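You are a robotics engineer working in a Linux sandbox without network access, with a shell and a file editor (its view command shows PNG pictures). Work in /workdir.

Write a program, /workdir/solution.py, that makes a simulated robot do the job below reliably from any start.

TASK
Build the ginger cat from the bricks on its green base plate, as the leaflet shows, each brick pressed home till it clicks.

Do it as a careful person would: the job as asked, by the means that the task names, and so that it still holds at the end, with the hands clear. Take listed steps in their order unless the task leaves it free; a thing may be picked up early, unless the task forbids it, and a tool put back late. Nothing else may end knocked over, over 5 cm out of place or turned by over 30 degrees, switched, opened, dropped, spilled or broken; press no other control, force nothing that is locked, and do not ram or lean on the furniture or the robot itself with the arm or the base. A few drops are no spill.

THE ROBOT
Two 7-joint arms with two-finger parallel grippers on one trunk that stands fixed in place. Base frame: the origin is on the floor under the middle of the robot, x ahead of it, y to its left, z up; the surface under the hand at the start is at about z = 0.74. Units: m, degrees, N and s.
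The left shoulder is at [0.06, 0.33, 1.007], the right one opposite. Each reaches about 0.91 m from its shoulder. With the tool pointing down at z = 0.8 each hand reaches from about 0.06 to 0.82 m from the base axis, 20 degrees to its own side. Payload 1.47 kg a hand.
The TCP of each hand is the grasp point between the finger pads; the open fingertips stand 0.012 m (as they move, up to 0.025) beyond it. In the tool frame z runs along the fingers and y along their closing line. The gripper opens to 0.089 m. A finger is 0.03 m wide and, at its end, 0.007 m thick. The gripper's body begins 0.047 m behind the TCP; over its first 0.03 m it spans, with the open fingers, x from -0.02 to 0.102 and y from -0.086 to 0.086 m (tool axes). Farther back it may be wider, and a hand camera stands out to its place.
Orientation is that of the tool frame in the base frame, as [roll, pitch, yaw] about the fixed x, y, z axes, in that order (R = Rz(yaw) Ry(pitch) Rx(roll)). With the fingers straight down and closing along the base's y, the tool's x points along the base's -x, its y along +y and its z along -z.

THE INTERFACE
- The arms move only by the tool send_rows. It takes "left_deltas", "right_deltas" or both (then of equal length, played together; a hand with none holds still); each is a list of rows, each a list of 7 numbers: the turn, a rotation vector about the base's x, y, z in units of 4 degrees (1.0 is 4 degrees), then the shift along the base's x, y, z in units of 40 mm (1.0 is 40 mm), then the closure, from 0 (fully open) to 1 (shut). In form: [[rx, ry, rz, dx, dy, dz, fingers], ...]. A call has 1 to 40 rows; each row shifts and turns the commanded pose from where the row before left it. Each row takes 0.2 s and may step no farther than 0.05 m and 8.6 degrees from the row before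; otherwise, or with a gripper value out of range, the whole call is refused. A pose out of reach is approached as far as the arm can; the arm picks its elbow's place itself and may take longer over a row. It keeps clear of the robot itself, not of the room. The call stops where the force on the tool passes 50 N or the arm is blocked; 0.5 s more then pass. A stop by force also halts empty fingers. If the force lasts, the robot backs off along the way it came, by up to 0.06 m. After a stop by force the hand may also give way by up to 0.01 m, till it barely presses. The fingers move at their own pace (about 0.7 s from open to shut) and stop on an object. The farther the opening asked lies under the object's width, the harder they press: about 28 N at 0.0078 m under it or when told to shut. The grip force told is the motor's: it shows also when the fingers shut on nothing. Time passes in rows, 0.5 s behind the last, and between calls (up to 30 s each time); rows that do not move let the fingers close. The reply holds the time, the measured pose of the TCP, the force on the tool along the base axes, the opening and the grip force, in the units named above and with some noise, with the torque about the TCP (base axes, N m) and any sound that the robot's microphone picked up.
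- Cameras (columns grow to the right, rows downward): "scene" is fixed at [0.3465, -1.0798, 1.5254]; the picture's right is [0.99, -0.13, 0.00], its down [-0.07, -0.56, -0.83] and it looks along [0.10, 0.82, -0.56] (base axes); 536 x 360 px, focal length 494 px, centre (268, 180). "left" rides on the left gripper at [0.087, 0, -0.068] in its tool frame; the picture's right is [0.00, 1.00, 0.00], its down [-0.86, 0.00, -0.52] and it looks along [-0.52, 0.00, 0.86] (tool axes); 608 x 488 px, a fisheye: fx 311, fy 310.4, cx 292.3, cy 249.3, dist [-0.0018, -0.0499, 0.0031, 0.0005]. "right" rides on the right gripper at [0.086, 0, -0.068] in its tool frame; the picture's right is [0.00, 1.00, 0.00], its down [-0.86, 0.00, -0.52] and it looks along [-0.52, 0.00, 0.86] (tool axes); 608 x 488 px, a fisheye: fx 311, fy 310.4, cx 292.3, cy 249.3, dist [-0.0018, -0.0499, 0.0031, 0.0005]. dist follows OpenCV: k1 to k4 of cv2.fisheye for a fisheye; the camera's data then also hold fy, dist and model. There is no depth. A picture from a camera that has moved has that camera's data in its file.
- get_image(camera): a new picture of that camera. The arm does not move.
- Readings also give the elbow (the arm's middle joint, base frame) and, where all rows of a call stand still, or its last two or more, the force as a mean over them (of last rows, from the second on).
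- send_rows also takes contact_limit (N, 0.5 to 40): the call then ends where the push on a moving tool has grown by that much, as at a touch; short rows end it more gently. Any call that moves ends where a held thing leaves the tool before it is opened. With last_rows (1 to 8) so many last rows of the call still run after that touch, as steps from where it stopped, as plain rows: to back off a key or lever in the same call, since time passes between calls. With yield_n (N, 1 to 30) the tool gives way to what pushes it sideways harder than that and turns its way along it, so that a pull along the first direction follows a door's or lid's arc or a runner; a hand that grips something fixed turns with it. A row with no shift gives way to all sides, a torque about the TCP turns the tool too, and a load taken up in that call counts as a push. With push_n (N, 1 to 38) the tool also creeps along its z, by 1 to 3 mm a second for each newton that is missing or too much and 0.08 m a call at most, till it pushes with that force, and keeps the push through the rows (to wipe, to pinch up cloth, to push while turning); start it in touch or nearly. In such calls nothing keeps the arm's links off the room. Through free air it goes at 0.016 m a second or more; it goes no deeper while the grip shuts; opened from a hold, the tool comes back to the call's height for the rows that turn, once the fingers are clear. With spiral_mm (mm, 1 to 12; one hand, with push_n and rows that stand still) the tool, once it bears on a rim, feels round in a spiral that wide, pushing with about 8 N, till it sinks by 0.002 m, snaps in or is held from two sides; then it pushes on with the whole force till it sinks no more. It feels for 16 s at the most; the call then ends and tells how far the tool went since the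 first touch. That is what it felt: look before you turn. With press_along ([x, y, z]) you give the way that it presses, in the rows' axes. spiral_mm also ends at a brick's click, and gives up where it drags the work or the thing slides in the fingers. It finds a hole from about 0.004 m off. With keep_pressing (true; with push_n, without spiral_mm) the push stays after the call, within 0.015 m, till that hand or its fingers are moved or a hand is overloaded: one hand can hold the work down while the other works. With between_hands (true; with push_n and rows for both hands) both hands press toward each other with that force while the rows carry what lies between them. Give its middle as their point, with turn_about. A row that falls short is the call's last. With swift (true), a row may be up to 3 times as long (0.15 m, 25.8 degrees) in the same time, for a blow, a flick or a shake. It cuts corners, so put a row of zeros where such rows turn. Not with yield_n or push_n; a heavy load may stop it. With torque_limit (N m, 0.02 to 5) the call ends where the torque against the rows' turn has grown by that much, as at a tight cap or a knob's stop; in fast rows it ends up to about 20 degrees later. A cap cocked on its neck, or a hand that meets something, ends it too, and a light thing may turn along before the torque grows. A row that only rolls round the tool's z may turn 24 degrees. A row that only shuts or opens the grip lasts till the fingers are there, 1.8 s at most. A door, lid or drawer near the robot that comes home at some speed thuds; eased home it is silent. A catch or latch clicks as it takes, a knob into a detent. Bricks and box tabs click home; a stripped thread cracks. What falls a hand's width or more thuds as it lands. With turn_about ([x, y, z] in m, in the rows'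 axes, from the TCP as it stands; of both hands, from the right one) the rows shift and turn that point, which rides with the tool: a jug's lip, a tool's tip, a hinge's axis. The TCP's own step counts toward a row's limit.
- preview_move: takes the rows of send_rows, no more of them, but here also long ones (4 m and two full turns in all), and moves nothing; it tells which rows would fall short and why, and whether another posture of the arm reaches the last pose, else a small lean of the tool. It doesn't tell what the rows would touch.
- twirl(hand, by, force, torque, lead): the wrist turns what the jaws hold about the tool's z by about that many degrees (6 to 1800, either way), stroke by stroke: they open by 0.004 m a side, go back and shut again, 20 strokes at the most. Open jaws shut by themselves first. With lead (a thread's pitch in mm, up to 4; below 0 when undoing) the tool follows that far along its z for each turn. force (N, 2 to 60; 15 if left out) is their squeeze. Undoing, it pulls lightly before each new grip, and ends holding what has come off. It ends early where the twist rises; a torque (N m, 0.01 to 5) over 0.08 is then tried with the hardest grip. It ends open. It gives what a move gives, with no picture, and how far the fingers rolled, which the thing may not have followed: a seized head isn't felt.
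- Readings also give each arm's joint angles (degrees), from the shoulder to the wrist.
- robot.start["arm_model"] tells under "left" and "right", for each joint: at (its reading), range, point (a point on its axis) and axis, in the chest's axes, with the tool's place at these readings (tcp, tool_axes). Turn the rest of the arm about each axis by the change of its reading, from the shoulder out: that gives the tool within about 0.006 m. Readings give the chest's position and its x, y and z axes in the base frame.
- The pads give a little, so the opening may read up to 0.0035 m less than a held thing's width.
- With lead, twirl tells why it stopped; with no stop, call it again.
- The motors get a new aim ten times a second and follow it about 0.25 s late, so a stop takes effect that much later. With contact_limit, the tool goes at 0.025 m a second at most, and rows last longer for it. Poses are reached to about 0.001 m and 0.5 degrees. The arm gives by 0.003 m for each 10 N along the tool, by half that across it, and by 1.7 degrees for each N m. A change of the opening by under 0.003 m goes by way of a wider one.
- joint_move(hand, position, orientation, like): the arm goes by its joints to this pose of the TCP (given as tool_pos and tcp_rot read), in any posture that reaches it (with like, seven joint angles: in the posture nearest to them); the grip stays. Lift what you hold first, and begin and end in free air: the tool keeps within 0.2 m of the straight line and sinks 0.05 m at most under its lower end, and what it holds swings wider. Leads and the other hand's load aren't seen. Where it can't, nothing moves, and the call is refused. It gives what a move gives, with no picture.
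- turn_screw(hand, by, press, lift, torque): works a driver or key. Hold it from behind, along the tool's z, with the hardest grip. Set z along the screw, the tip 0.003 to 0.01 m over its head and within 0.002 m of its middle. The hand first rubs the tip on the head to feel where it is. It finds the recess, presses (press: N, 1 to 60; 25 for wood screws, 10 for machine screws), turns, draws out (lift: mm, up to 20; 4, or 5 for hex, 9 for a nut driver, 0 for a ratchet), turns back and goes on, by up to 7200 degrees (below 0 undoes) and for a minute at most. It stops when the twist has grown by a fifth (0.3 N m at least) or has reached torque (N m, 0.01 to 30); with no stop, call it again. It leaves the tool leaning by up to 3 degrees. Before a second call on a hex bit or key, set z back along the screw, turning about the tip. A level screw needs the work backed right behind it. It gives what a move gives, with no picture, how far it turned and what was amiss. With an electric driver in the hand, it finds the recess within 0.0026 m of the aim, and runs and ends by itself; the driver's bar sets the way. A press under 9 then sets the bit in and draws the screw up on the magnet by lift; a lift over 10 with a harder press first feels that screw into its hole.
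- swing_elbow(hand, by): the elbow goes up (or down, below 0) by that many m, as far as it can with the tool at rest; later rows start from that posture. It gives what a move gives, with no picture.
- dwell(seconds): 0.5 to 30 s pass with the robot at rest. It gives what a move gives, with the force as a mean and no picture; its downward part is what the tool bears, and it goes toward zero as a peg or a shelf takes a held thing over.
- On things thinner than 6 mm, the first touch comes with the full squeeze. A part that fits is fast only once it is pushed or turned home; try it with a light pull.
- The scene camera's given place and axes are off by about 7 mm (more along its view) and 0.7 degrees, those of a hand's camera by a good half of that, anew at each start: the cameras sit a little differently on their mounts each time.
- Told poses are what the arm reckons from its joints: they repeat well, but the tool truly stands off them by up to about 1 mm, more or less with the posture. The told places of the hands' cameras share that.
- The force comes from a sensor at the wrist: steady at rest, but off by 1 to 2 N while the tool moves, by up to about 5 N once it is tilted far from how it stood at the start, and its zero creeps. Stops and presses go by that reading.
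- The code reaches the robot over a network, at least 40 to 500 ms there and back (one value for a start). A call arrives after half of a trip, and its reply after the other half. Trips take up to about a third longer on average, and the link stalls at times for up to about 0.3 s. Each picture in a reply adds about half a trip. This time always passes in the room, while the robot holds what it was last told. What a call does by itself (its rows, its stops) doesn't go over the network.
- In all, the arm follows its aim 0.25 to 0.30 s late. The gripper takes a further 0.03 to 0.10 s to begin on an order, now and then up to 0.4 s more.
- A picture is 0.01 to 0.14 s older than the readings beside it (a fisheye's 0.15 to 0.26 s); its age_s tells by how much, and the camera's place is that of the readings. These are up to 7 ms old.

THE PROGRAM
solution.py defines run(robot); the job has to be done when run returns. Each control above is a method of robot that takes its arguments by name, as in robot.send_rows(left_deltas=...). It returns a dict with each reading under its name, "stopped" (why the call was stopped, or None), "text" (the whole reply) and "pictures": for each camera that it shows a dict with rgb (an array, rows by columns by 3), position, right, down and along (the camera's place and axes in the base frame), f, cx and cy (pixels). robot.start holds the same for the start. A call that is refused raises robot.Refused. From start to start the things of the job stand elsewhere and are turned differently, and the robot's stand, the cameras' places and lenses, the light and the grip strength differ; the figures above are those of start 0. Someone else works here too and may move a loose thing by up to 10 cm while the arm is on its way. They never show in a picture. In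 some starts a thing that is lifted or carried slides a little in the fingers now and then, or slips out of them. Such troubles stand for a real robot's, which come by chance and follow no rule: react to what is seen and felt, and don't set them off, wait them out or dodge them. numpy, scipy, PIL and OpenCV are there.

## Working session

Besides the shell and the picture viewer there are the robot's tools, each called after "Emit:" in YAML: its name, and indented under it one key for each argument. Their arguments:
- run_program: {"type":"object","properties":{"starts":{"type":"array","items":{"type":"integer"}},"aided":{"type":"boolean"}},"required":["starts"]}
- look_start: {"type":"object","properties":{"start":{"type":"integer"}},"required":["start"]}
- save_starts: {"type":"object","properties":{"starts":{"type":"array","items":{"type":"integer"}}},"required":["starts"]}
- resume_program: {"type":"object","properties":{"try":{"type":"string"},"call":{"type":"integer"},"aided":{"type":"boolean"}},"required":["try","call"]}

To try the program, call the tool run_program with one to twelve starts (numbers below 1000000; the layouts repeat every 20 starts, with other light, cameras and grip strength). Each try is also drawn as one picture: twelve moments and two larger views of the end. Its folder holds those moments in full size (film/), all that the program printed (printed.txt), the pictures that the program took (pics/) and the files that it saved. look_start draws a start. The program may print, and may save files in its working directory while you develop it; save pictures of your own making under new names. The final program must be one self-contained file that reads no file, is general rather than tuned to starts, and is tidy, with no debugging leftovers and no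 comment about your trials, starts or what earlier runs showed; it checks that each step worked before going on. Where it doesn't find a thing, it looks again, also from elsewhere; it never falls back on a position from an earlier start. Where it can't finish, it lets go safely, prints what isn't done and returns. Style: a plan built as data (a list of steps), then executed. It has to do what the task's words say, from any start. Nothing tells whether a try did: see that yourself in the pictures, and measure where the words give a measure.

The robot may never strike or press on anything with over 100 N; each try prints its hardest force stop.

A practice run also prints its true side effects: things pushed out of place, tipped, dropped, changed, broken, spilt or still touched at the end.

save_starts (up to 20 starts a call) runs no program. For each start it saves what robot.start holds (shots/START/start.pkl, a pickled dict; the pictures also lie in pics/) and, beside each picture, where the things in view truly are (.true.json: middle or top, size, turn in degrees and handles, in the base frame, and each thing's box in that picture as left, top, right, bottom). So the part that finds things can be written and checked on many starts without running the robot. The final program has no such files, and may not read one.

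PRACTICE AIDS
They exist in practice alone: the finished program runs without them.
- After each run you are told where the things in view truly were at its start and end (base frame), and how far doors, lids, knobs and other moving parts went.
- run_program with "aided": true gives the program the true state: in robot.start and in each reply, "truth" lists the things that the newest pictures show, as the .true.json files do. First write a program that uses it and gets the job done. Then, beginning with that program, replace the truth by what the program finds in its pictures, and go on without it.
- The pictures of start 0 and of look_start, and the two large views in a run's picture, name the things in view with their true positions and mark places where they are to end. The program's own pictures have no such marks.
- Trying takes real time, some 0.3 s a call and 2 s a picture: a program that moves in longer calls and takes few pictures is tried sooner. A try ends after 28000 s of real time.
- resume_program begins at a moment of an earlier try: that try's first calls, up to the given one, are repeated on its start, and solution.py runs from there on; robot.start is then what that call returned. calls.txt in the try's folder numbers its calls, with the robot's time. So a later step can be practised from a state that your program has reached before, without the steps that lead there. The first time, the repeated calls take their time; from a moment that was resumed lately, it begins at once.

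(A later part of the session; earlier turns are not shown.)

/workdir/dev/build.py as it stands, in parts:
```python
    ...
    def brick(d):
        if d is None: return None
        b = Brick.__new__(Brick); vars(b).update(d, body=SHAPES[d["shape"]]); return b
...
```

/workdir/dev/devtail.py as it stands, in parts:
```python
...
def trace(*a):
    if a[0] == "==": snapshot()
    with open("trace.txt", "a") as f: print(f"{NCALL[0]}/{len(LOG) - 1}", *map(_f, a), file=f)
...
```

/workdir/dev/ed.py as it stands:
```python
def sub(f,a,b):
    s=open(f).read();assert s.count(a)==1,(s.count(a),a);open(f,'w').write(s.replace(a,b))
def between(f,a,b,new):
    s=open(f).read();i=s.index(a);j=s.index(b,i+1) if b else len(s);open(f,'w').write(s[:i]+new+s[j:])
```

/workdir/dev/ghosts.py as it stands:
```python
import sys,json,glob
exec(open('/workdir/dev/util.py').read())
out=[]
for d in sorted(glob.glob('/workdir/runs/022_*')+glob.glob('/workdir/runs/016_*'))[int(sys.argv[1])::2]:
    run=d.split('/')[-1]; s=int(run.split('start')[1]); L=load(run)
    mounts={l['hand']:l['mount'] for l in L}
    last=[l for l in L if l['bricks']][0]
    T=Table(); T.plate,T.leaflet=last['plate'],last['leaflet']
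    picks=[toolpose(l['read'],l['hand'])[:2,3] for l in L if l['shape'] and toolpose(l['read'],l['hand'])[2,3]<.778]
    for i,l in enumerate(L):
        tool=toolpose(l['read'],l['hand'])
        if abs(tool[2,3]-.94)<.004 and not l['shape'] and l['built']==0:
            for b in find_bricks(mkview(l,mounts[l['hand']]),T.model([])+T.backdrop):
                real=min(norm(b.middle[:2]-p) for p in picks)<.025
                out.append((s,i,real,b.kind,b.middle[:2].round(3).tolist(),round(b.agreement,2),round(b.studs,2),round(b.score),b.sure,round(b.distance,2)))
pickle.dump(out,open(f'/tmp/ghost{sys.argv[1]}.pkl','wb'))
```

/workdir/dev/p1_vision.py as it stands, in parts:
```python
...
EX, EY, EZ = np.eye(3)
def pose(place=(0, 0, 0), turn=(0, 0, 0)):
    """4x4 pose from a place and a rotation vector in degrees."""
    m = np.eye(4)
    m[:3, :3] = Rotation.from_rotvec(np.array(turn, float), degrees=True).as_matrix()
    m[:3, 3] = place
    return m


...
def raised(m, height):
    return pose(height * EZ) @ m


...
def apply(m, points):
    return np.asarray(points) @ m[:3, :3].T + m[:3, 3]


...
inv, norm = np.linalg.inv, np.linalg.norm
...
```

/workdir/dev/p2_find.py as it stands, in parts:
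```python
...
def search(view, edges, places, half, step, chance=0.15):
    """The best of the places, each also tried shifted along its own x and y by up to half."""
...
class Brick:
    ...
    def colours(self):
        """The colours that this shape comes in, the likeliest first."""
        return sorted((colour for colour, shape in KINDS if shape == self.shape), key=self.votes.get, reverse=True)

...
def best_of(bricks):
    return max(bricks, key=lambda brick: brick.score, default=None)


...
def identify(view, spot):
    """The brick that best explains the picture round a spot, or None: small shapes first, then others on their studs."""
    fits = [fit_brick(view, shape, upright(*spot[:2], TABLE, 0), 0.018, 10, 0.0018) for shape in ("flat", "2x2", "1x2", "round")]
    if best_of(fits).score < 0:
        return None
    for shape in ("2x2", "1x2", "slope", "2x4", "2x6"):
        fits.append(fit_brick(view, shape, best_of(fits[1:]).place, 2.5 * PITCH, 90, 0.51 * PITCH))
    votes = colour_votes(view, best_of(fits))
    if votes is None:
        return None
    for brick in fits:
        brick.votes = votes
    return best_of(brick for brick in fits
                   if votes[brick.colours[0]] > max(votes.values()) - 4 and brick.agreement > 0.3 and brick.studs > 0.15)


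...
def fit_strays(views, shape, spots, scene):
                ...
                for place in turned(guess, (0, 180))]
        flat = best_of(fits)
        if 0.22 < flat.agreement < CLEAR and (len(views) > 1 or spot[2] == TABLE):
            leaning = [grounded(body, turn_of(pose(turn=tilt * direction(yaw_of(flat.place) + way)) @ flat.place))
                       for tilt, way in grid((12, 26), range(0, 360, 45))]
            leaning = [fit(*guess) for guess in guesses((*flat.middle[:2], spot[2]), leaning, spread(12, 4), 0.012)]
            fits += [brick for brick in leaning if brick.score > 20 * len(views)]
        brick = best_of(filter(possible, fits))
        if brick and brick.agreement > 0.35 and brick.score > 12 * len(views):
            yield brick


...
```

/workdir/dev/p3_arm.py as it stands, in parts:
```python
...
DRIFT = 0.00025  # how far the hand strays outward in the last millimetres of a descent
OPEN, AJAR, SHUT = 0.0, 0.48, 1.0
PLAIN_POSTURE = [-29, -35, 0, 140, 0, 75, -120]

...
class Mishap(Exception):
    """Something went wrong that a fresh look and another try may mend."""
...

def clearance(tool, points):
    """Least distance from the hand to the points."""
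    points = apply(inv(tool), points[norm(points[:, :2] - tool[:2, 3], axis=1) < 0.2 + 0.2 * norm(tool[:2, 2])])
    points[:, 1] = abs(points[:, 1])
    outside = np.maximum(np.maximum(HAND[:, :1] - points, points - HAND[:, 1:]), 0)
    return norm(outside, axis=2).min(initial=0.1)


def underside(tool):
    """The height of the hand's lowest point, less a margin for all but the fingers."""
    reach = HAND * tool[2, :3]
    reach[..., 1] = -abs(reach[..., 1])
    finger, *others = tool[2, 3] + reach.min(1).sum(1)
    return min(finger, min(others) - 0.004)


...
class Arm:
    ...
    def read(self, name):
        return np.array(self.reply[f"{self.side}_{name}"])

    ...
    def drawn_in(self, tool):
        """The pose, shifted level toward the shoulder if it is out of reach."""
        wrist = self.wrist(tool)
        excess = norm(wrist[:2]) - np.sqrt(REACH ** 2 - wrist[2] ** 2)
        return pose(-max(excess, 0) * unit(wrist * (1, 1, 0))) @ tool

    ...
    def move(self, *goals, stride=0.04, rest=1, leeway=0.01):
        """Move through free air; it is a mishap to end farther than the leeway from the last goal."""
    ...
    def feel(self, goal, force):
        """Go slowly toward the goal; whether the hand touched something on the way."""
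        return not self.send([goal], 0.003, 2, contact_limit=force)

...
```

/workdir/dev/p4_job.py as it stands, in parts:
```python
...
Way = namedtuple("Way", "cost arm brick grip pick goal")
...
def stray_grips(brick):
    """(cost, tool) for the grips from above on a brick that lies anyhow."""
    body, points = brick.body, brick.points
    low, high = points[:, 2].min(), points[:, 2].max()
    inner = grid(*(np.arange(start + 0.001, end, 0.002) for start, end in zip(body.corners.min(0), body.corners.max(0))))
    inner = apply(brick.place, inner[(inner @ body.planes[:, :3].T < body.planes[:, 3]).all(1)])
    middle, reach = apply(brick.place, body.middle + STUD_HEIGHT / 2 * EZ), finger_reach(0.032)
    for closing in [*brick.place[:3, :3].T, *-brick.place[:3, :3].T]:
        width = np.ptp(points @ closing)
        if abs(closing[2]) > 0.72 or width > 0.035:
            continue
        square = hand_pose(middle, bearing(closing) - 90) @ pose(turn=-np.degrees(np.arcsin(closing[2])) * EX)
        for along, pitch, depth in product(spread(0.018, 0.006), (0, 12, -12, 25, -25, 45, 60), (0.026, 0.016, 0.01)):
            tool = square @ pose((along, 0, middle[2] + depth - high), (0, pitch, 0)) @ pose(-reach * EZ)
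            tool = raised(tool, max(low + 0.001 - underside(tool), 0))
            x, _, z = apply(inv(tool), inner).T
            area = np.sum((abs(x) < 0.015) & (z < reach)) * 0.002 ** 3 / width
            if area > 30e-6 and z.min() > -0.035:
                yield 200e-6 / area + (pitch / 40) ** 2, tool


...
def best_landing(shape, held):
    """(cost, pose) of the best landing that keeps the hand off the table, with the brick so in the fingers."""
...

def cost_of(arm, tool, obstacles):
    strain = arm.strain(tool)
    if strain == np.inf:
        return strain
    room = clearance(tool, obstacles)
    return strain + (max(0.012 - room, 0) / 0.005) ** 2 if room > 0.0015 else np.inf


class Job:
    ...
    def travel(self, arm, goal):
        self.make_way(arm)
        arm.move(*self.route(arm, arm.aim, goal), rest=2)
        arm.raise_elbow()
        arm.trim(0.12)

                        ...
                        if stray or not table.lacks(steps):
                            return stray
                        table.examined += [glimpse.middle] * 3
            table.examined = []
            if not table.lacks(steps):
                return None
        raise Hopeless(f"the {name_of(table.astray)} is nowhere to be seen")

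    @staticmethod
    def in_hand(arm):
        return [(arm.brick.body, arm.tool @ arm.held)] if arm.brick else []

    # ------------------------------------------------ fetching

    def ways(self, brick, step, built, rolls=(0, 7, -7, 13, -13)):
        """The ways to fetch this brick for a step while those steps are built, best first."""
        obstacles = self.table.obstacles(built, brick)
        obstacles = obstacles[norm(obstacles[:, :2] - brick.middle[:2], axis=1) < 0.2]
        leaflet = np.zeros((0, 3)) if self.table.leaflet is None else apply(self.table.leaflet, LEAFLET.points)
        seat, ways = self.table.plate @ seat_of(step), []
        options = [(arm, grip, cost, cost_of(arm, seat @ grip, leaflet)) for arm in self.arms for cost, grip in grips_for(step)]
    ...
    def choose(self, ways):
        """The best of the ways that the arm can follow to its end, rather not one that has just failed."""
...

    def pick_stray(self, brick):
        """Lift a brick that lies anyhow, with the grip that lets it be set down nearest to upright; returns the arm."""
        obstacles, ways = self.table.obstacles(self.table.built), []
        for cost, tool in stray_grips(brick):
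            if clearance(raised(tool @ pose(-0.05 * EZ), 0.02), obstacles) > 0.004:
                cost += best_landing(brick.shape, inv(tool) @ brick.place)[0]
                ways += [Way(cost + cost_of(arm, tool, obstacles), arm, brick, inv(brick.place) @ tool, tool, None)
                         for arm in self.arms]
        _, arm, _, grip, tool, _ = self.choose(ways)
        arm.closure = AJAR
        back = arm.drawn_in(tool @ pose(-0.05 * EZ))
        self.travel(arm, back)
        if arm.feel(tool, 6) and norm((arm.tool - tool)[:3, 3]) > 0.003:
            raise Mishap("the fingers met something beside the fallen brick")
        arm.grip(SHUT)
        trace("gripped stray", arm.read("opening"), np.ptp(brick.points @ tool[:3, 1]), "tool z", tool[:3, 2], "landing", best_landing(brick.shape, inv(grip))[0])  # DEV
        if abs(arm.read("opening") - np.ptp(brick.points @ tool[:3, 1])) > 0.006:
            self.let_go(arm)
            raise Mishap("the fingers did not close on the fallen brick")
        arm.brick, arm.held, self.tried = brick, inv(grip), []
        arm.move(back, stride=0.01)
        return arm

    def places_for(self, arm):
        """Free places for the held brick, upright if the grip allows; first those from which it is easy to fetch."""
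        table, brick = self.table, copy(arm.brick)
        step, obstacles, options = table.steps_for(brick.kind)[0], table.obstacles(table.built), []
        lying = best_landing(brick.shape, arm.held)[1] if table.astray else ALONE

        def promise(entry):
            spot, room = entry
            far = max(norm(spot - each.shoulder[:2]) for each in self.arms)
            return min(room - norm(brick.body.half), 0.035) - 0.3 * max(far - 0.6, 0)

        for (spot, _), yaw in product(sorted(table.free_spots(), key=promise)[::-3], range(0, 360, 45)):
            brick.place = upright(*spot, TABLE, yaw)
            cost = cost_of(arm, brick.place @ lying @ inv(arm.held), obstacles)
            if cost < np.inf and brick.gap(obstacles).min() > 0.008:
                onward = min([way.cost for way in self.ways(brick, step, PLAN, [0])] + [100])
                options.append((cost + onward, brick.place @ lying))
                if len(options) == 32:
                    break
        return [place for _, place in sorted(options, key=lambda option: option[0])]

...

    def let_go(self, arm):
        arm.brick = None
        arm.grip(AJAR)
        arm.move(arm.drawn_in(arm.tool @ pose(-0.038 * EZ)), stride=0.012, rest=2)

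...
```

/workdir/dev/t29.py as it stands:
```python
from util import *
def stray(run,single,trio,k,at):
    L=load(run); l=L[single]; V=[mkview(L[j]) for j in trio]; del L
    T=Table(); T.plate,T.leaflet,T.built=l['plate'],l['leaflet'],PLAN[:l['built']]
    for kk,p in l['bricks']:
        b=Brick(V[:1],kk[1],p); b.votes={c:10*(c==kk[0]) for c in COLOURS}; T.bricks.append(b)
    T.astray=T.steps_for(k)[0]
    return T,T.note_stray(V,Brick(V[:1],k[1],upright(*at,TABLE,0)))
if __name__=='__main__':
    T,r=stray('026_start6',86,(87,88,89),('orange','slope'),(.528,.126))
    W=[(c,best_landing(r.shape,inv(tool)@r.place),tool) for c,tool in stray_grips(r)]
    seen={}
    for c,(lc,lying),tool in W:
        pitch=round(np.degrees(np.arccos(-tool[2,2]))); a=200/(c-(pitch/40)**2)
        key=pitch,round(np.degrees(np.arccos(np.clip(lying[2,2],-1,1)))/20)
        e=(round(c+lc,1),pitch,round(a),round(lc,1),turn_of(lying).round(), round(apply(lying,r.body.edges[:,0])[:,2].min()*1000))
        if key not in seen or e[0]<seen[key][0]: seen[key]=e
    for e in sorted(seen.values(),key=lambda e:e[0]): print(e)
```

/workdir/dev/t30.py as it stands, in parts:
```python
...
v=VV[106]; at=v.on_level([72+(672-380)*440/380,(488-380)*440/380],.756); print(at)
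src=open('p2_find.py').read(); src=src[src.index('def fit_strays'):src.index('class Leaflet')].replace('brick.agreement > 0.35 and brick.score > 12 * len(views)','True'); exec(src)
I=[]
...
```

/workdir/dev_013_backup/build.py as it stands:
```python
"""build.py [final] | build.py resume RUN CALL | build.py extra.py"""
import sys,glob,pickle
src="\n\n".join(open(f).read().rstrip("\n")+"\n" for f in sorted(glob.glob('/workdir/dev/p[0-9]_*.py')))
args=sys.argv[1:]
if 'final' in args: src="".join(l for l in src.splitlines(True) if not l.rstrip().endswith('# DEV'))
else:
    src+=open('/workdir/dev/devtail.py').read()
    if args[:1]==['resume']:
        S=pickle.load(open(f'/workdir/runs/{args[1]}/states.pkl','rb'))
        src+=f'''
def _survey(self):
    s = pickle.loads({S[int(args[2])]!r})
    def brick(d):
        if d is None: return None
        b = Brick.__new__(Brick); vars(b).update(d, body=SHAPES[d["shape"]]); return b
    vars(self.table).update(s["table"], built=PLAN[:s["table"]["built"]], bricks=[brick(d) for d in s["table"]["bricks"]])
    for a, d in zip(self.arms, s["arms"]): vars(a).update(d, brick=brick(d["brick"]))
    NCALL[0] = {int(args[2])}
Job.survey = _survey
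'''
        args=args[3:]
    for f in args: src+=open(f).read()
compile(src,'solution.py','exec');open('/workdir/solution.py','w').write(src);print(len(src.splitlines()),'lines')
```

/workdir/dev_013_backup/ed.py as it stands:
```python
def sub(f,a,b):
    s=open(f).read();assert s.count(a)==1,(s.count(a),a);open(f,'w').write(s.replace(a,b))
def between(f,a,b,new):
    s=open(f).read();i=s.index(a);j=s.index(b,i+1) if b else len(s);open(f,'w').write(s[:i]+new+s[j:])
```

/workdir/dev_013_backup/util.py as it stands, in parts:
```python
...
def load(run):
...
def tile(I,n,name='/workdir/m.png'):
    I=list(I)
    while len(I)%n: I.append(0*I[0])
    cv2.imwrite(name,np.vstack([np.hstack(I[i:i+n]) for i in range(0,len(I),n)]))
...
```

```bash
cd /workdir/dev; python - <<'E'
from ed import *
sub('p2_find.py','''    return best_of(brick for brick in fits
                   if votes[brick.colours[0]] > max(votes.values()) - 4 and brick.agreement > 0.3 and brick.studs > 0.15)
''','''    return best_of(brick for brick in fits if votes[brick.colours[0]] > max(votes.values()) - 4
                   and brick.agreement > 0.3 and brick.studs > 0.15 and brick.score > 10)
''')
sub('p3_arm.py','''def clearance(tool, points):
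    """Least distance from the hand to the points."""
    points = apply(inv(tool), points[norm(points[:, :2] - tool[:2, 3], axis=1) < 0.2 + 0.2 * norm(tool[:2, 2])])
    points[:, 1] = abs(points[:, 1])
''','''def clearance(tool, points, closure=AJAR):
    """Least distance from the hand to the points."""
    points = apply(inv(tool), points[norm(points[:, :2] - tool[:2, 3], axis=1) < 0.2 + 0.2 * norm(tool[:2, 2])])
    points[:, 1] = abs(points[:, 1]) + (closure - AJAR) * SPAN / 2 * (points[:, 2] > -0.015)
''')
sub('p3_arm.py','''OPEN, AJAR, SHUT = 0.0, 0.48, 1.0
''','''OPEN, AJAR, SHUT, SPAN = 0.0, 0.48, 1.0, 0.0885
''')
sub('p4_job.py','''            x, _, z = apply(inv(tool), inner).T
            area = np.sum((abs(x) < 0.015) & (z < reach)) * 0.002 ** 3 / width
''','''            x, y, z = apply(inv(tool), inner).T
            covered = y[(abs(x) < 0.015) & (z < reach)]
            area = min(np.sum(abs(covered - side) < 0.003) for side in (y.min(), y.max())) * 0.002 ** 2 / 2
''')
sub('p4_job.py','''def cost_of(arm, tool, obstacles):''','''def cost_of(arm, tool, obstacles, closure=AJAR):''')
sub('p4_job.py','''    room = clearance(tool, obstacles)
''','''    room = clearance(tool, obstacles, closure)
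''')
between('p4_job.py','    def pick_stray(','    def places_for(','''    def pick_stray(self, brick):
        """Lift a brick that lies anyhow, with the grip that lets it be set down nearest to upright; returns the arm.

        After each grip that has failed, a firm hold counts for more.
        """
        def width(tool):
            return np.ptp(brick.points @ tool[:3, 1])

        def closure(tool):
            return SHUT - (width(tool) + 0.01) / SPAN

        obstacles, ways = self.table.obstacles(self.table.built), []
        for cost, tool in stray_grips(brick):
            if clearance(raised(tool @ pose(-0.05 * EZ), 0.02), obstacles) > 0.004:
                cost = cost * 2 ** len(self.tried) + best_landing(brick.shape, inv(tool) @ brick.place)[0]
                ways += [Way(cost + cost_of(arm, tool, obstacles, closure(tool)), arm, brick, inv(brick.place) @ tool, tool, None)
                         for arm in self.arms]
        _, arm, _, grip, tool, _ = self.choose(ways)
        arm.closure = closure(tool)
        back = arm.drawn_in(tool @ pose(-0.05 * EZ))
        self.travel(arm, back)
        if arm.feel(tool, 6) and norm((arm.tool - tool)[:3, 3]) > 0.003:
            self.let_go(arm, closure(tool))
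            raise Mishap("the fingers met something beside the fallen brick")
        arm.grip(SHUT)
        trace("gripped stray", arm.read("opening"), width(tool), "tool z", tool[:3, 2], "landing", best_landing(brick.shape, inv(grip))[0])  # DEV
        if abs(arm.read("opening") - width(tool)) > 0.006:
            self.let_go(arm, closure(tool))
            raise Mishap("the fingers did not close on the fallen brick")
        arm.brick, arm.held, self.tried = brick, inv(grip), []
        arm.move(back, stride=0.01)
        return arm

''')
sub('p4_job.py','''    def let_go(self, arm):
        arm.brick = None
        arm.grip(AJAR)
''','''    @staticmethod
    def let_go(arm, closure=AJAR):
        arm.brick = None
        arm.grip(closure)
''')
E
cat > t32.py <<'E'
from t29 import *
for a in (('026_start6',86,(87,88,89),('orange','slope'),(.528,.126)),('026_start14',56,(57,58,59),('lime','1x2'),(.581,.092)),('026_start12',104,(105,106,107),('white','round'),(.536,-.342))):
    T,r=stray(*a); ob=T.obstacles(T.built); print(a[0],r.middle,r.place[:3,2],round(r.agreement,2))
    W=[]
    for c,tool in stray_grips(r):
        w=np.ptp(r.points@tool[:3,1]); room=clearance(tool,ob,1-(w+.01)/SPAN)
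        if room>.0015: W.append((round(c+best_landing(r.shape,inv(tool)@r.place)[0]+(max(.012-room,0)/.005)**2,1),round(c,1),round(w*1000),round(room*1000,1),tool[:3,2].round(2).tolist(),round(tool[2,1],2)))
    for w in sorted(W)[:3]: print('  ',*w)
E
OMP_NUM_THREADS=1 python t32.py
```

```text
026_start6 [0.528 0.126 0.748] [ 0.524 -0.368 -0.768] 0.65
   20.0 1.7 32 29.1 [0.52, -0.37, -0.77] -0.64
   20.0 1.7 32 29.1 [0.52, -0.37, -0.77] 0.64
   20.2 1.9 32 26.0 [0.52, -0.37, -0.77] 0.64
026_start14 [0.581 0.092 0.76 ] [-0.   -0.01  1.  ] 0.66
   6.4 1.9 16 1.5 [-0.2, -0.06, -0.98] -0.01
   6.4 1.9 16 1.5 [-0.2, -0.06, -0.98] 0.01
   8.9 4.6 16 1.8 [-0.4, -0.13, -0.91] -0.01Traceback (most recent call last):
  File "/workdir/dev/t32.py", line 3, in <module>
    T,r=stray(*a); ob=T.obstacles(T.built); print(a[0],r.middle,r.place[:3,2],round(r.agreement,2))
                                                       ^^^^^^^^
AttributeError: 'NoneType' object has no attribute 'middle'
```

```bash
cd /workdir/dev; python - <<'E'
from ed import *
sub('p4_job.py','''            tool = raised(tool, max(low + 0.001 - underside(tool), 0))
''','''            tool = pose(max(low + 0.002 - underside(tool), 0) * square[:3, 2] / square[2, 2]) @ tool
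''')
E
sed -i 's/^for a in/import util; util.VERB=1\nfor a in/' t32.py; OMP_NUM_THREADS=1 python t32.py 2>&1 | grep -v -E "^plate" | cut -c1-200
```

```text
strays 3 (array([0.528, 0.126, 0.748]), 140, 0.6541292071342468, 201)
dropped from the map ('orange', 'slope') [0.529 0.125 0.75 ] []
026_start6 [0.528 0.126 0.748] [ 0.524 -0.368 -0.768] 0.65
   20.9 1.1 32 16.0 [0.35, -0.24, -0.91] 0.0
   21.1 1.2 32 16.8 [0.35, -0.24, -0.91] 0.0
   21.2 1.4 32 20.5 [0.35, -0.24, -0.91] 0.0
strays 3 (array([0.581, 0.092, 0.76 ]), 1, 0.6557300090789795, 149)
026_start14 [0.581 0.092 0.76 ] [-0.   -0.01  1.  ] 0.66
   6.0 1.7 16 1.6 [-0.2, -0.06, -0.98] -0.01
   6.0 1.7 16 1.6 [-0.2, -0.06, -0.98] 0.01
   6.4 1.9 16 1.5 [-0.2, -0.06, -0.98] -0.01
strays 3 None
Traceback (most recent call last):
  File "/workdir/dev/t32.py", line 4, in <module>
    T,r=stray(*a); ob=T.obstacles(T.built); print(a[0],r.middle,r.place[:3,2],round(r.agreement,2))
                                                       ^^^^^^^^
AttributeError: 'NoneType' object has no attribute 'middle'
```

```bash
cd /workdir/dev; python - <<'E'
from ed import *
sub('p2_find.py','brick.score > 12 * len(views)','brick.score > 5 + 7 * len(views)')
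E
sed -i 's/^import util; util.VERB=1//' t32.py; OMP_NUM_THREADS=1 python t32.py 2>&1 | tail -4 | cut -c1-200; cat drop.py | head -60
```

```text
026_start12 [ 0.535 -0.344  0.756] [ 0.732 -0.681 -0.019] 0.43
   3.9 1.3 32 13.3 [-0.33, -0.05, -0.94] 0.27
   4.0 1.7 32 19.2 [-0.33, -0.05, -0.94] 0.27
   4.5 1.7 32 11.6 [-0.47, 0.11, -0.87] 0.27

def _build(self):
    self.survey()
    table = self.table
    rng = np.random.default_rng(int(table.plate[0, 3] * 1e5))
    k = [0, 1, 2, 3, 5][rng.integers(5)]
    for step in PLAN[:k]:
        for _ in range(3):
            try:
                trace("==", name_of(step)); self.recover(); self.add(step); break
            except Mishap as m: print(m)
    todo = list(table.bricks); todo.sort(key=lambda b: 0.3 * (b.shape == "2x2") + 3 * (b.shape == "flat") + rng.random() * 2.5)
    for n, brick in enumerate(todo[:6]):
        try:
            trace("==", "drop", brick.shape, "x")
            brick = min(table.bricks, key=lambda b: norm(b.middle - brick.middle))
            step = table.steps_for(brick.kind)[0]
            way = self.choose([w for w in self.ways(brick, step._replace(beside=False), table.built) if w.goal is None])
            self.pick(way); arm = way.arm
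            centre = np.mean(table.ground, 0)
            spots = sorted([s for s, room in table.free_spots() if room > .04 and norm(s - arm.shoulder[:2]) < 0.6 and s[0] > .3 and norm(s - table.plate[:2, 3]) > .16], key=lambda s: norm(s - centre))[:30]
            spot = spots[rng.integers(len(spots))] if spots else brick.middle[:2]
            lean = rng.uniform(55, 85); where = "table"
            if n in (1, 4):
                where = rng.choice(["plate", "plate", "cat"])
                spot = apply(table.plate, (rng.uniform(-.04, .04), rng.choice([-.038, .038]) * (where == "plate"), 0))[:2]; lean = rng.choice([0, 0, 20]) * (where == "plate")
            heading = bearing(spot - arm.shoulder[:2]) + arm.sign * 20
            z = table.top + 0.045 if where != "table" else max(0.81 + 0.0017 * (lean - 55), table.top + 0.02)
            tool = arm.drawn_in(hand_pose((*spot, z), heading))
            self.travel(arm, tool)
            leaned = tool @ pose(turn=(0, -lean, 0))
            while clearance(leaned, table.obstacles(table.built)) < .01 or underside(leaned) < TABLE + .005: leaned = raised(leaned, .005)
            arm.send([raised(tool, leaned[2, 3] - z), leaned], 0.04, 1)
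            arm.brick = None; arm.grip(0.3); arm.send([], 0, 3); arm.closure = AJAR
            arm.aim = arm.tool
            arm.move(raised(leaned, .02), raised(tool, leaned[2, 3] - z + 0.03))
            table.astray = step; table.clues.append(tool[:3, 3])
        except (Mishap, self.robot.Refused) as m:
            print(m); where = "?"
        c0 = NCALL[0]
        for attempt in range(3):
            try:
                trace("==", "recover", brick.shape, where); self.recover(); break
            except Mishap as m: print("  ", m); trace("MISHAP", m)
            except Hopeless as m: print("  ", m); break
        print(c0, brick.kind, where, "LOST" if table.astray else "ok", NCALL[0] - c0)
        if table.astray or time.time() - T0 > 1800: break
    self.make_way(None)
Job.build = _build
Job.finish = lambda self: None
```

```bash
cd /workdir; cp /tmp/ghost0.pkl /tmp/g0old.pkl; cp /tmp/ghost1.pkl /tmp/g1old.pkl; export OMP_NUM_THREADS=1; (timeout 560 python dev/ghosts.py 0 & timeout 560 python dev/ghosts.py 1; wait); python - <<'E'
import pickle,numpy as np
from collections import Counter
for fs in (('g0old','g1old'),('ghost0','ghost1')):
    O=sum((pickle.load(open(f'/tmp/{f}.pkl','rb')) for f in fs),[])
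    O=[o for o in O if o[0] not in (104,322)]
    print(sum(o[2] for o in O),sum(not o[2] and o[5]<.38 for o in O),sorted(Counter(o[3] for o in O if o[2]).items()))
E
python dev/build.py dev/drop2.py
```

```text
1020 11 [(('brown', '2x2'), 108), (('lime', '1x2'), 118), (('orange', '2x2'), 301), (('orange', '2x6'), 42), (('orange', 'slope'), 108), (('red', 'flat'), 56), (('white', '2x2'), 171), (('white', '2x4'), 56), (('white', 'round'), 60)]
1018 5 [(('brown', '2x2'), 108), (('lime', '1x2'), 118), (('orange', '2x2'), 302), (('orange', '2x6'), 42), (('orange', 'slope'), 107), (('red', 'flat'), 56), (('white', '2x2'), 171), (('white', '2x4'), 56), (('white', 'round'), 58)]
1992 lines
```

Emit:
run_program:
  starts: [6,12,14,1,5,8]
  aided: true

```text
start 6: the program ran to its end; ended at 1619 s after 499 calls; force stops 0; side effects: none; picture: runs/028_start6/film.png
truly, at the start (base frame, m): green base plate middle [0.587, 0.013, 0.745], turned 18.0 degrees; white two-by-two brick middle [0.351, -0.237, 0.752], turned -159.0 degrees; white two-by-two brick middle [0.616, -0.226, 0.752], turned -97.0 degrees; orange two-by-two brick middle [0.517, 0.403, 0.752], turned 136.0 degrees; orange two-by-two brick middle [0.52, -0.137, 0.752], turned -99.0 degrees; orange two-by-six brick middle [0.675, 0.316, 0.752], turned 143.0 degrees; orange two-by-two brick middle [0.396, 0.013, 0.752], turned 146.0 degrees; brown two-by-two brick middle [0.431, -0.06, 0.752], turned -33.0 degrees; white two-by-two brick middle [0.372, 0.295, 0.752], turned -89.0 degrees; orange two-by-two brick middle [0.339, 0.077, 0.752], turned 43.0 degrees; red two-by-two building plate middle [0.562, 0.224, 0.745], turned 0.0 degrees; brown two-by-two brick middle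 [0.43, 0.342, 0.752], turned 106.0 degrees; white two-by-four brick middle [0.546, -0.322, 0.752], turned -83.0 degrees; light green one-by-two brick middle [0.642, 0.173, 0.752], turned -158.0 degrees; orange two-by-two brick middle [0.403, 0.09, 0.752], turned 73.0 degrees; light green one-by-two brick middle [0.478, -0.188, 0.752], turned 2.0 degrees
truly, at the end (base frame, m): green base plate middle [0.584, 0.015, 0.745], turned 19.0 degrees; white two-by-two brick middle [0.553, 0.004, 0.758], turned -70.0 degrees; white two-by-two brick middle [0.553, 0.004, 0.816], turned 20.0 degrees; orange two-by-two brick middle [0.629, 0.031, 0.835], turned -161.0 degrees; orange two-by-two brick middle [0.681, -0.033, 0.752], turned 115.0 degrees; orange two-by-six brick middle [0.584, 0.015, 0.797], turned -160.0 degrees; orange two-by-two brick middle [0.614, 0.025, 0.816], turned 20.0 degrees; brown two-by-two brick middle [0.432, -0.062, 0.752], turned -33.0 degrees; white two-by-two brick middle [0.614, 0.025, 0.758], turned 19.0 degrees; orange two-by-two brick middle [0.553, 0.004, 0.777], turned -160.0 degrees; red two-by-two building plate middle [0.553, 0.004, 0.829], turned 110.0 degrees; brown two-by-two brick middle [0.583, 0.015, 0.816], turned -71.0 degrees; white two-by-four brick middle [0.546, -0.322, 0.752], turned -83.0 degrees; light green one-by-two brick middle [0.657, 0.197, 0.752], turned 179.0 degrees; orange two-by-two brick middle [0.614, 0.025, 0.777], turned -161.0 degrees; light green one-by-two brick middle [0.478, -0.188, 0.752], turned 2.0 degrees
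322 ('white', 'round') [-0.055 -0.045] ok 61 10
   the brick slipped out of the fingers
396 ('orange', 'slope') [-0.037  0.037] ok 76 10
487 ('orange', '2x2') [-0.045  0.059] ok 10 10
built 10 calls 499 pics 103 real 2421 cpu 619

start 12: the program ran to its end; ended at 1671 s after 605 calls; force stops 0; side effects: none; picture: runs/028_start12/film.png
truly, at the start (base frame, m): green base plate middle [0.512, -0.235, 0.745], turned 99.0 degrees; white two-by-two brick middle [0.565, -0.398, 0.752], turned -110.0 degrees; white two-by-two brick middle [0.507, -0.397, 0.752], turned 95.0 degrees; orange two-by-two brick middle [0.472, 0.127, 0.752], turned -33.0 degrees; orange two-by-two brick middle [0.321, -0.221, 0.752], turned -146.0 degrees; orange two-by-six brick middle [0.446, 0.207, 0.752], turned -142.0 degrees; orange two-by-two brick middle [0.413, -0.117, 0.752], turned 177.0 degrees; brown two-by-two brick middle [0.379, -0.347, 0.752], turned 4.0 degrees; white two-by-two brick middle [0.331, 0.053, 0.752], turned 17.0 degrees; orange two-by-two brick middle [0.238, -0.207, 0.752], turned -41.0 degrees; red two-by-two building plate middle [0.307, 0.198, 0.745], turned -37.0 degrees; brown two-by-two brick middle [0.397, 0.052, 0.752], turned -172.0 degrees; white two-by-four brick middle [0.403, -0.252, 0.752], turned -10.0 degrees; light green one-by-two brick middle [0.547, 0.018, 0.752], turned -116.0 degrees; orange two-by-two brick middle [0.455, 0.034, 0.752], turned 169.0 degrees; light green one-by-two brick middle [0.465, -0.105, 0.752], turned 76.0 degrees
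truly, at the end (base frame, m): green base plate middle [0.511, -0.238, 0.745], turned 96.0 degrees; white two-by-two brick middle [0.515, -0.27, 0.816], turned 96.0 degrees; white two-by-two brick middle [0.515, -0.27, 0.758], turned 6.0 degrees; orange two-by-two brick middle [0.472, 0.127, 0.752], turned -33.0 degrees; orange two-by-two brick middle [0.508, -0.206, 0.777], turned 96.0 degrees; orange two-by-six brick middle [0.511, -0.238, 0.797], turned -84.0 degrees; orange two-by-two brick middle [0.508, -0.207, 0.816], turned 96.0 degrees; brown two-by-two brick middle [0.511, -0.238, 0.816], turned -84.0 degrees; white two-by-two brick middle [0.508, -0.206, 0.758], turned 96.0 degrees; orange two-by-two brick middle [0.515, -0.27, 0.777], turned 96.0 degrees; red two-by-two building plate middle [0.515, -0.27, 0.829], turned 96.0 degrees; brown two-by-two brick middle [0.397, 0.052, 0.752], turned -172.0 degrees; white two-by-four brick middle [0.35, -0.196, 0.752], turned -90.0 degrees; light green one-by-two brick middle [0.547, 0.018, 0.752], turned -116.0 degrees; orange two-by-two brick middle [0.506, -0.191, 0.835], turned -84.0 degrees; light green one-by-two brick middle [0.465, -0.105, 0.752], turned 76.0 degrees
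396 ('white', '2x4') [ 0.059 -0.041] ok 35 10
442 ('white', '2x4') [-0.039 -0.026] ok 69 10
522 ('orange', 'slope') [ 0.069 -0.009] ok 38 10
   no hand can get at the brick
   no hand can get at the brick
   no hand can get at the brick
   no hand can get at the brick
571 ('orange', 'slope') [-0.078  0.035] LOST 33 10
built 10 calls 605 pics 127 real 2651 cpu 714

start 14: the program ran to its end; ended at 1432 s after 438 calls; force stops 0; side effects: none; picture: runs/028_start14/film.png
truly, at the start (base frame, m): green base plate middle [0.575, 0.111, 0.745], turned 56.0 degrees; white two-by-two brick middle [0.459, -0.02, 0.752], turned -68.0 degrees; white two-by-two brick middle [0.514, -0.088, 0.752], turned -58.0 degrees; orange two-by-two brick middle [0.637, 0.355, 0.752], turned -113.0 degrees; orange two-by-two brick middle [0.352, -0.277, 0.752], turned -170.0 degrees; orange two-by-six brick middle [0.732, 0.274, 0.752], turned -41.0 degrees; orange two-by-two brick middle [0.628, -0.157, 0.752], turned -73.0 degrees; brown two-by-two brick middle [0.567, -0.07, 0.752], turned -177.0 degrees; white two-by-two brick middle [0.443, 0.205, 0.752], turned 11.0 degrees; orange two-by-two brick middle [0.704, 0.126, 0.752], turned 141.0 degrees; red two-by-two building plate middle [0.334, 0.044, 0.745], turned 106.0 degrees; brown two-by-two brick middle [0.582, 0.256, 0.752], turned -21.0 degrees; white two-by-four brick middle [0.384, -0.156, 0.752], turned -8.0 degrees; light green one-by-two brick middle [0.645, 0.235, 0.752], turned -31.0 degrees; orange two-by-two brick middle [0.43, 0.048, 0.752], turned -130.0 degrees; light green one-by-two brick middle [0.51, 0.334, 0.752], turned -86.0 degrees
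truly, at the end (base frame, m): green base plate middle [0.572, 0.11, 0.745], turned 57.0 degrees; white two-by-two brick middle [0.59, 0.136, 0.758], turned 147.0 degrees; white two-by-two brick middle [0.514, -0.088, 0.752], turned -58.0 degrees; orange two-by-two brick middle [0.637, 0.355, 0.752], turned -113.0 degrees; orange two-by-two brick middle [0.555, 0.083, 0.777], turned -33.0 degrees; orange two-by-six brick middle [0.411, 0.04, 0.752], turned 135.0 degrees; orange two-by-two brick middle [0.628, -0.157, 0.752], turned -73.0 degrees; brown two-by-two brick middle [0.546, 0.031, 0.752], turned 147.0 degrees; white two-by-two brick middle [0.555, 0.083, 0.758], turned 57.0 degrees; orange two-by-two brick middle [0.704, 0.126, 0.752], turned 141.0 degrees; red two-by-two building plate middle [0.334, 0.044, 0.745], turned 106.0 degrees; brown two-by-two brick middle [0.69, 0.198, 0.752], turned -90.0 degrees; white two-by-four brick middle [0.384, -0.156, 0.752], turned -8.0 degrees; light green one-by-two brick middle [0.55, 0.281, 0.752], turned 45.0 degrees; orange two-by-two brick middle [0.59, 0.136, 0.777], turned 57.0 degrees; light green one-by-two brick middle [0.51, 0.334, 0.752], turned -86.0 degrees
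171 ('brown', '2x2') [-0.022 -0.021] ok 30 4
216 ('brown', '2x2') [-0.075  0.029] ok 29 4
260 ('brown', '2x2') [0.077 0.021] ok 11 4
282 ('orange', '2x6') [-0.015 -0.063] ok 27 4
321 ('lime', '1x2') [-0.061 -0.009] ok 33 4
365 ('brown', '2x2') [ 0.019 -0.059] ok 29 4
405 ('brown', '2x2') [-0.017 -0.026] ok 31 4
built 4 calls 438 pics 101 real 2524 cpu 937

start 1: the program ran to its end; ended at 1616 s after 548 calls; force stops 0; side effects: none; picture: runs/028_start1/film.png
truly, at the start (base frame, m): green base plate middle [0.573, -0.074, 0.745], turned -90.0 degrees; white two-by-two brick middle [0.669, -0.151, 0.752], turned 50.0 degrees; white two-by-two brick middle [0.526, -0.427, 0.752], turned 157.0 degrees; orange two-by-two brick middle [0.435, 0.15, 0.752], turned 72.0 degrees; orange two-by-two brick middle [0.559, -0.305, 0.752], turned -117.0 degrees; orange two-by-six brick middle [0.618, 0.213, 0.752], turned 134.0 degrees; orange two-by-two brick middle [0.434, 0.047, 0.752], turned 153.0 degrees; brown two-by-two brick middle [0.678, -0.062, 0.752], turned 14.0 degrees; white two-by-two brick middle [0.38, 0.151, 0.752], turned -171.0 degrees; orange two-by-two brick middle [0.576, 0.027, 0.752], turned 74.0 degrees; red two-by-two building plate middle [0.674, 0.115, 0.745], turned 159.0 degrees; brown two-by-two brick middle [0.521, 0.218, 0.752], turned -76.0 degrees; white two-by-four brick middle [0.477, -0.085, 0.752], turned 100.0 degrees; light green one-by-two brick middle [0.711, 0.017, 0.752], turned 68.0 degrees; orange two-by-two brick middle [0.419, -0.119, 0.752], turned -149.0 degrees; light green one-by-two brick middle [0.507, 0.085, 0.752], turned -133.0 degrees
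truly, at the end (base frame, m): green base plate middle [0.569, -0.076, 0.745], turned -90.0 degrees; white two-by-two brick middle [0.569, -0.108, 0.816], turned 180.0 degrees; white two-by-two brick middle [0.569, -0.108, 0.758], turned 0.0 degrees; orange two-by-two brick middle [0.569, -0.044, 0.816], turned 180.0 degrees; orange two-by-six brick middle [0.569, -0.076, 0.797], turned 90.0 degrees; orange two-by-two brick middle [0.469, 0.211, 0.752], turned 0.0 degrees; brown two-by-two brick middle [0.683, -0.061, 0.752], turned 14.0 degrees; white two-by-two brick middle [0.569, -0.044, 0.758], turned 90.0 degrees; orange two-by-two brick middle [0.409, 0.099, 0.752], turned 90.0 degrees; red two-by-two building plate middle [0.674, 0.115, 0.745], turned 159.0 degrees; brown two-by-two brick middle [0.569, -0.076, 0.816], turned 180.0 degrees; white two-by-four brick middle [0.469, -0.089, 0.752], turned 106.0 degrees; light green one-by-two brick middle [0.711, 0.017, 0.752], turned 68.0 degrees; orange two-by-two brick middle [0.569, -0.108, 0.777], turned 90.0 degrees; light green one-by-two brick middle [0.549, 0.201, 0.752], turned -180.0 degrees; orange two-by-two sloped brick middle [0.469, -0.191, 0.752], turned 90.0 degrees
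297 ('orange', 'slope') [-0.051 -0.031] ok 60 8
373 ('orange', '2x2') [-0.035 -0.009] ok 54 8
444 ('orange', '2x2') [0.001 0.011] ok 34 8
491 ('lime', '1x2') [-0.063  0.057] ok 56 8
built 8 calls 548 pics 108 real 2437 cpu 697

start 5: the program ran to its end; ended at 1036 s after 324 calls; force stops 0; side effects: none; picture: runs/028_start5/film.png
truly, at the start (base frame, m): green base plate middle [0.669, -0.024, 0.745], turned 93.0 degrees; white two-by-two brick middle [0.436, -0.054, 0.752], turned 124.0 degrees; white two-by-two brick middle [0.519, -0.045, 0.752], turned 149.0 degrees; orange two-by-two brick middle [0.648, 0.097, 0.752], turned 56.0 degrees; orange two-by-two brick middle [0.491, -0.131, 0.752], turned 81.0 degrees; orange two-by-six brick middle [0.461, 0.245, 0.752], turned 148.0 degrees; orange two-by-two brick middle [0.435, -0.413, 0.752], turned -23.0 degrees; brown two-by-two brick middle [0.623, -0.222, 0.752], turned -98.0 degrees; white two-by-two brick middle [0.355, 0.045, 0.752], turned -147.0 degrees; orange two-by-two brick middle [0.539, -0.236, 0.752], turned 39.0 degrees; red two-by-two building plate middle [0.405, -0.125, 0.745], turned 171.0 degrees; brown two-by-two brick middle [0.465, 0.355, 0.752], turned -4.0 degrees; white two-by-four brick middle [0.434, 0.135, 0.752], turned -130.0 degrees; light green one-by-two brick middle [0.501, 0.019, 0.752], turned -73.0 degrees; orange two-by-two brick middle [0.736, 0.3, 0.752], turned -8.0 degrees; light green one-by-two brick middle [0.323, 0.148, 0.752], turned 22.0 degrees
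truly, at the end (base frame, m): green base plate middle [0.666, -0.025, 0.745], turned 93.0 degrees; white two-by-two brick middle [0.667, -0.057, 0.758], turned -87.0 degrees; white two-by-two brick middle [0.667, -0.057, 0.816], turned -87.0 degrees; orange two-by-two brick middle [0.664, 0.007, 0.777], turned 3.0 degrees; orange two-by-two brick middle [0.491, -0.131, 0.752], turned 81.0 degrees; orange two-by-six brick middle [0.666, -0.025, 0.797], turned 93.0 degrees; orange two-by-two brick middle [0.667, -0.057, 0.777], turned -177.0 degrees; brown two-by-two brick middle [0.623, -0.222, 0.752], turned -98.0 degrees; white two-by-two brick middle [0.664, 0.006, 0.758], turned -177.0 degrees; orange two-by-two brick middle [0.539, -0.236, 0.752], turned 39.0 degrees; red two-by-two building plate middle [0.405, -0.125, 0.745], turned 171.0 degrees; brown two-by-two brick middle [0.465, 0.355, 0.752], turned -4.0 degrees; white two-by-four brick middle [0.434, 0.135, 0.752], turned -130.0 degrees; light green one-by-two brick middle [0.501, 0.019, 0.752], turned -73.0 degrees; orange two-by-two brick middle [0.736, 0.3, 0.752], turned -8.0 degrees; light green one-by-two brick middle [0.323, 0.148, 0.752], turned 22.0 degrees
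LATE 323
built 6 calls 324 pics 81 real 1719 cpu 494

start 8: the program ran to its end; ended at 1187 s after 444 calls; force stops 0; side effects: none; picture: runs/028_start8/film.png
truly, at the start (base frame, m): green base plate middle [0.375, -0.067, 0.745], turned -108.0 degrees; white two-by-two brick middle [0.228, -0.147, 0.752], turned 99.0 degrees; white two-by-two brick middle [0.489, -0.11, 0.752], turned 70.0 degrees; orange two-by-two brick middle [0.428, 0.383, 0.752], turned 97.0 degrees; orange two-by-two brick middle [0.44, -0.201, 0.752], turned -151.0 degrees; orange two-by-six brick middle [0.333, 0.093, 0.752], turned 168.0 degrees; orange two-by-two brick middle [0.417, -0.34, 0.752], turned -18.0 degrees; brown two-by-two brick middle [0.464, 0.047, 0.752], turned 40.0 degrees; white two-by-two brick middle [0.295, 0.16, 0.752], turned 153.0 degrees; orange two-by-two brick middle [0.267, -0.224, 0.752], turned 62.0 degrees; red two-by-two building plate middle [0.325, 0.339, 0.745], turned 101.0 degrees; brown two-by-two brick middle [0.506, 0.231, 0.752], turned -125.0 degrees; white two-by-four brick middle [0.25, -0.034, 0.752], turned -106.0 degrees; light green one-by-two brick middle [0.554, 0.307, 0.752], turned -84.0 degrees; orange two-by-two brick middle [0.69, 0.165, 0.752], turned -35.0 degrees; light green one-by-two brick middle [0.593, 0.074, 0.752], turned 123.0 degrees
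truly, at the end (base frame, m): green base plate middle [0.372, -0.065, 0.745], turned -110.0 degrees; white two-by-two brick middle [0.361, -0.095, 0.758], turned 160.0 degrees; white two-by-two brick middle [0.362, -0.095, 0.816], turned 71.0 degrees; orange two-by-two brick middle [0.388, -0.02, 0.835], turned -110.0 degrees; orange two-by-two brick middle [0.383, -0.035, 0.816], turned -20.0 degrees; orange two-by-six brick middle [0.372, -0.065, 0.797], turned -110.0 degrees; orange two-by-two brick middle [0.383, -0.035, 0.777], turned 70.0 degrees; brown two-by-two brick middle [0.471, 0.051, 0.752], turned 35.0 degrees; white two-by-two brick middle [0.383, -0.035, 0.758], turned -20.0 degrees; orange two-by-two brick middle [0.361, -0.095, 0.777], turned 160.0 degrees; brown two-by-two brick middle [0.372, -0.065, 0.816], turned 160.0 degrees; white two-by-four brick middle [0.362, -0.095, 0.841], turned -109.0 degrees; light green one-by-two brick middle [0.593, 0.074, 0.752], turned 123.0 degrees; orange two-by-two sloped brick middle [0.431, 0.025, 0.746], turned 152.0 degrees; orange two-by-two sloped brick middle [0.459, 0.145, 0.752], turned -147.0 degrees; white round brick middle [0.516, -0.022, 0.752], turned -75.0 degrees
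389 ('orange', 'slope') [-0.056  0.032] ok 9 11
   no hand can get at the brick
   no hand can get at the brick
   no hand can get at the brick
   no hand can get at the brick
409 ('orange', 'slope') [-0.061 -0.004] LOST 33 11
built 11 calls 444 pics 99 real 1742 cpu 344
```

```bash
cd /workdir; for s in 12 8 5; do echo "--- $s"; awk '/== drop/{n=NR} {a[NR]=$0} END{for(i=n;i<=NR;i++)print a[i]}' runs/028_start$s/trace.txt | grep -E "==|strays|preview|MISHAP" | cut -c1-190 | head -8; done; cd dev;  OMP_NUM_THREADS=1 python - <<'E'
from util import *
import re
I=[]
for run in ('028_start12','028_start8','028_start5'):
    tr=open(f'/workdir/runs/{run}/trace.txt').read(); tr=tr[tr.rindex('== drop'):]
    j0=int(re.search(r'\d+/(\d+) == recover',tr).group(1))
    L=load(run)
    for j in (j0+1,j0+2,j0+3,j0+4):
        im=cv2.resize(L[j]['pic']['rgb'][0:440,72:512,::-1].copy(),(330,330),interpolation=cv2.INTER_AREA)
        cv2.putText(im,f'{run[9:]}:{j}',(4,20),0,.6,(0,0,255),2); I.append(im)
    del L
tile(I,4)
E
```

```text
--- 12
560/108 == drop slope x
571/110 == recover slope x
574/111 strays 1 (([0.517 -0.169 0.753] 138 0.705 94) ([0.529 -0.266 0.850] 89 0.773 16) ([0.538 -0.302 0.850] 90 0.744 14)) of 15
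580/114 strays 3 ([0.517 -0.169 0.754] 138 0.697 219)
580/114 MISHAP no hand can get at the brick
580/114 == recover slope x
582/115 strays 1 (([0.517 -0.169 0.753] 138 0.695 93)) of 16
588/118 strays 3 ([0.517 -0.169 0.754] 138 0.698 224)
--- 8
398/80 == drop slope x
409/82 == recover slope x
411/83 strays 1 (([0.430 0.025 0.748] 141 0.703 67)) of 14
418/86 strays 3 ([0.429 0.025 0.748] 141 0.682 204)
418/86 MISHAP no hand can get at the brick
418/86 == recover slope x
420/87 strays 1 (([0.429 0.025 0.748] 141 0.672 68)) of 13
426/90 strays 3 ([0.429 0.025 0.748] 141 0.681 204)
--- 5
224/45 == drop slope x
237/47 == recover slope x
239/48 strays 1 (([0.694 -0.027 0.750] 135 0.505 37) ([0.675 -0.010 0.824] 89 0.398 22)) of 16
245/51 strays 3 None
251/54 strays 3 None
253/55 strays 1 (([0.675 -0.006 0.816] 130 0.454 18)) of 13
255/56 strays 1 (([0.689 -0.024 0.749] 130 0.401 23) ([0.676 -0.010 0.823] 91 0.397 19)) of 16
257/57 strays 1 (([0.678 -0.014 0.824] 89 0.359 20)) of 14
```

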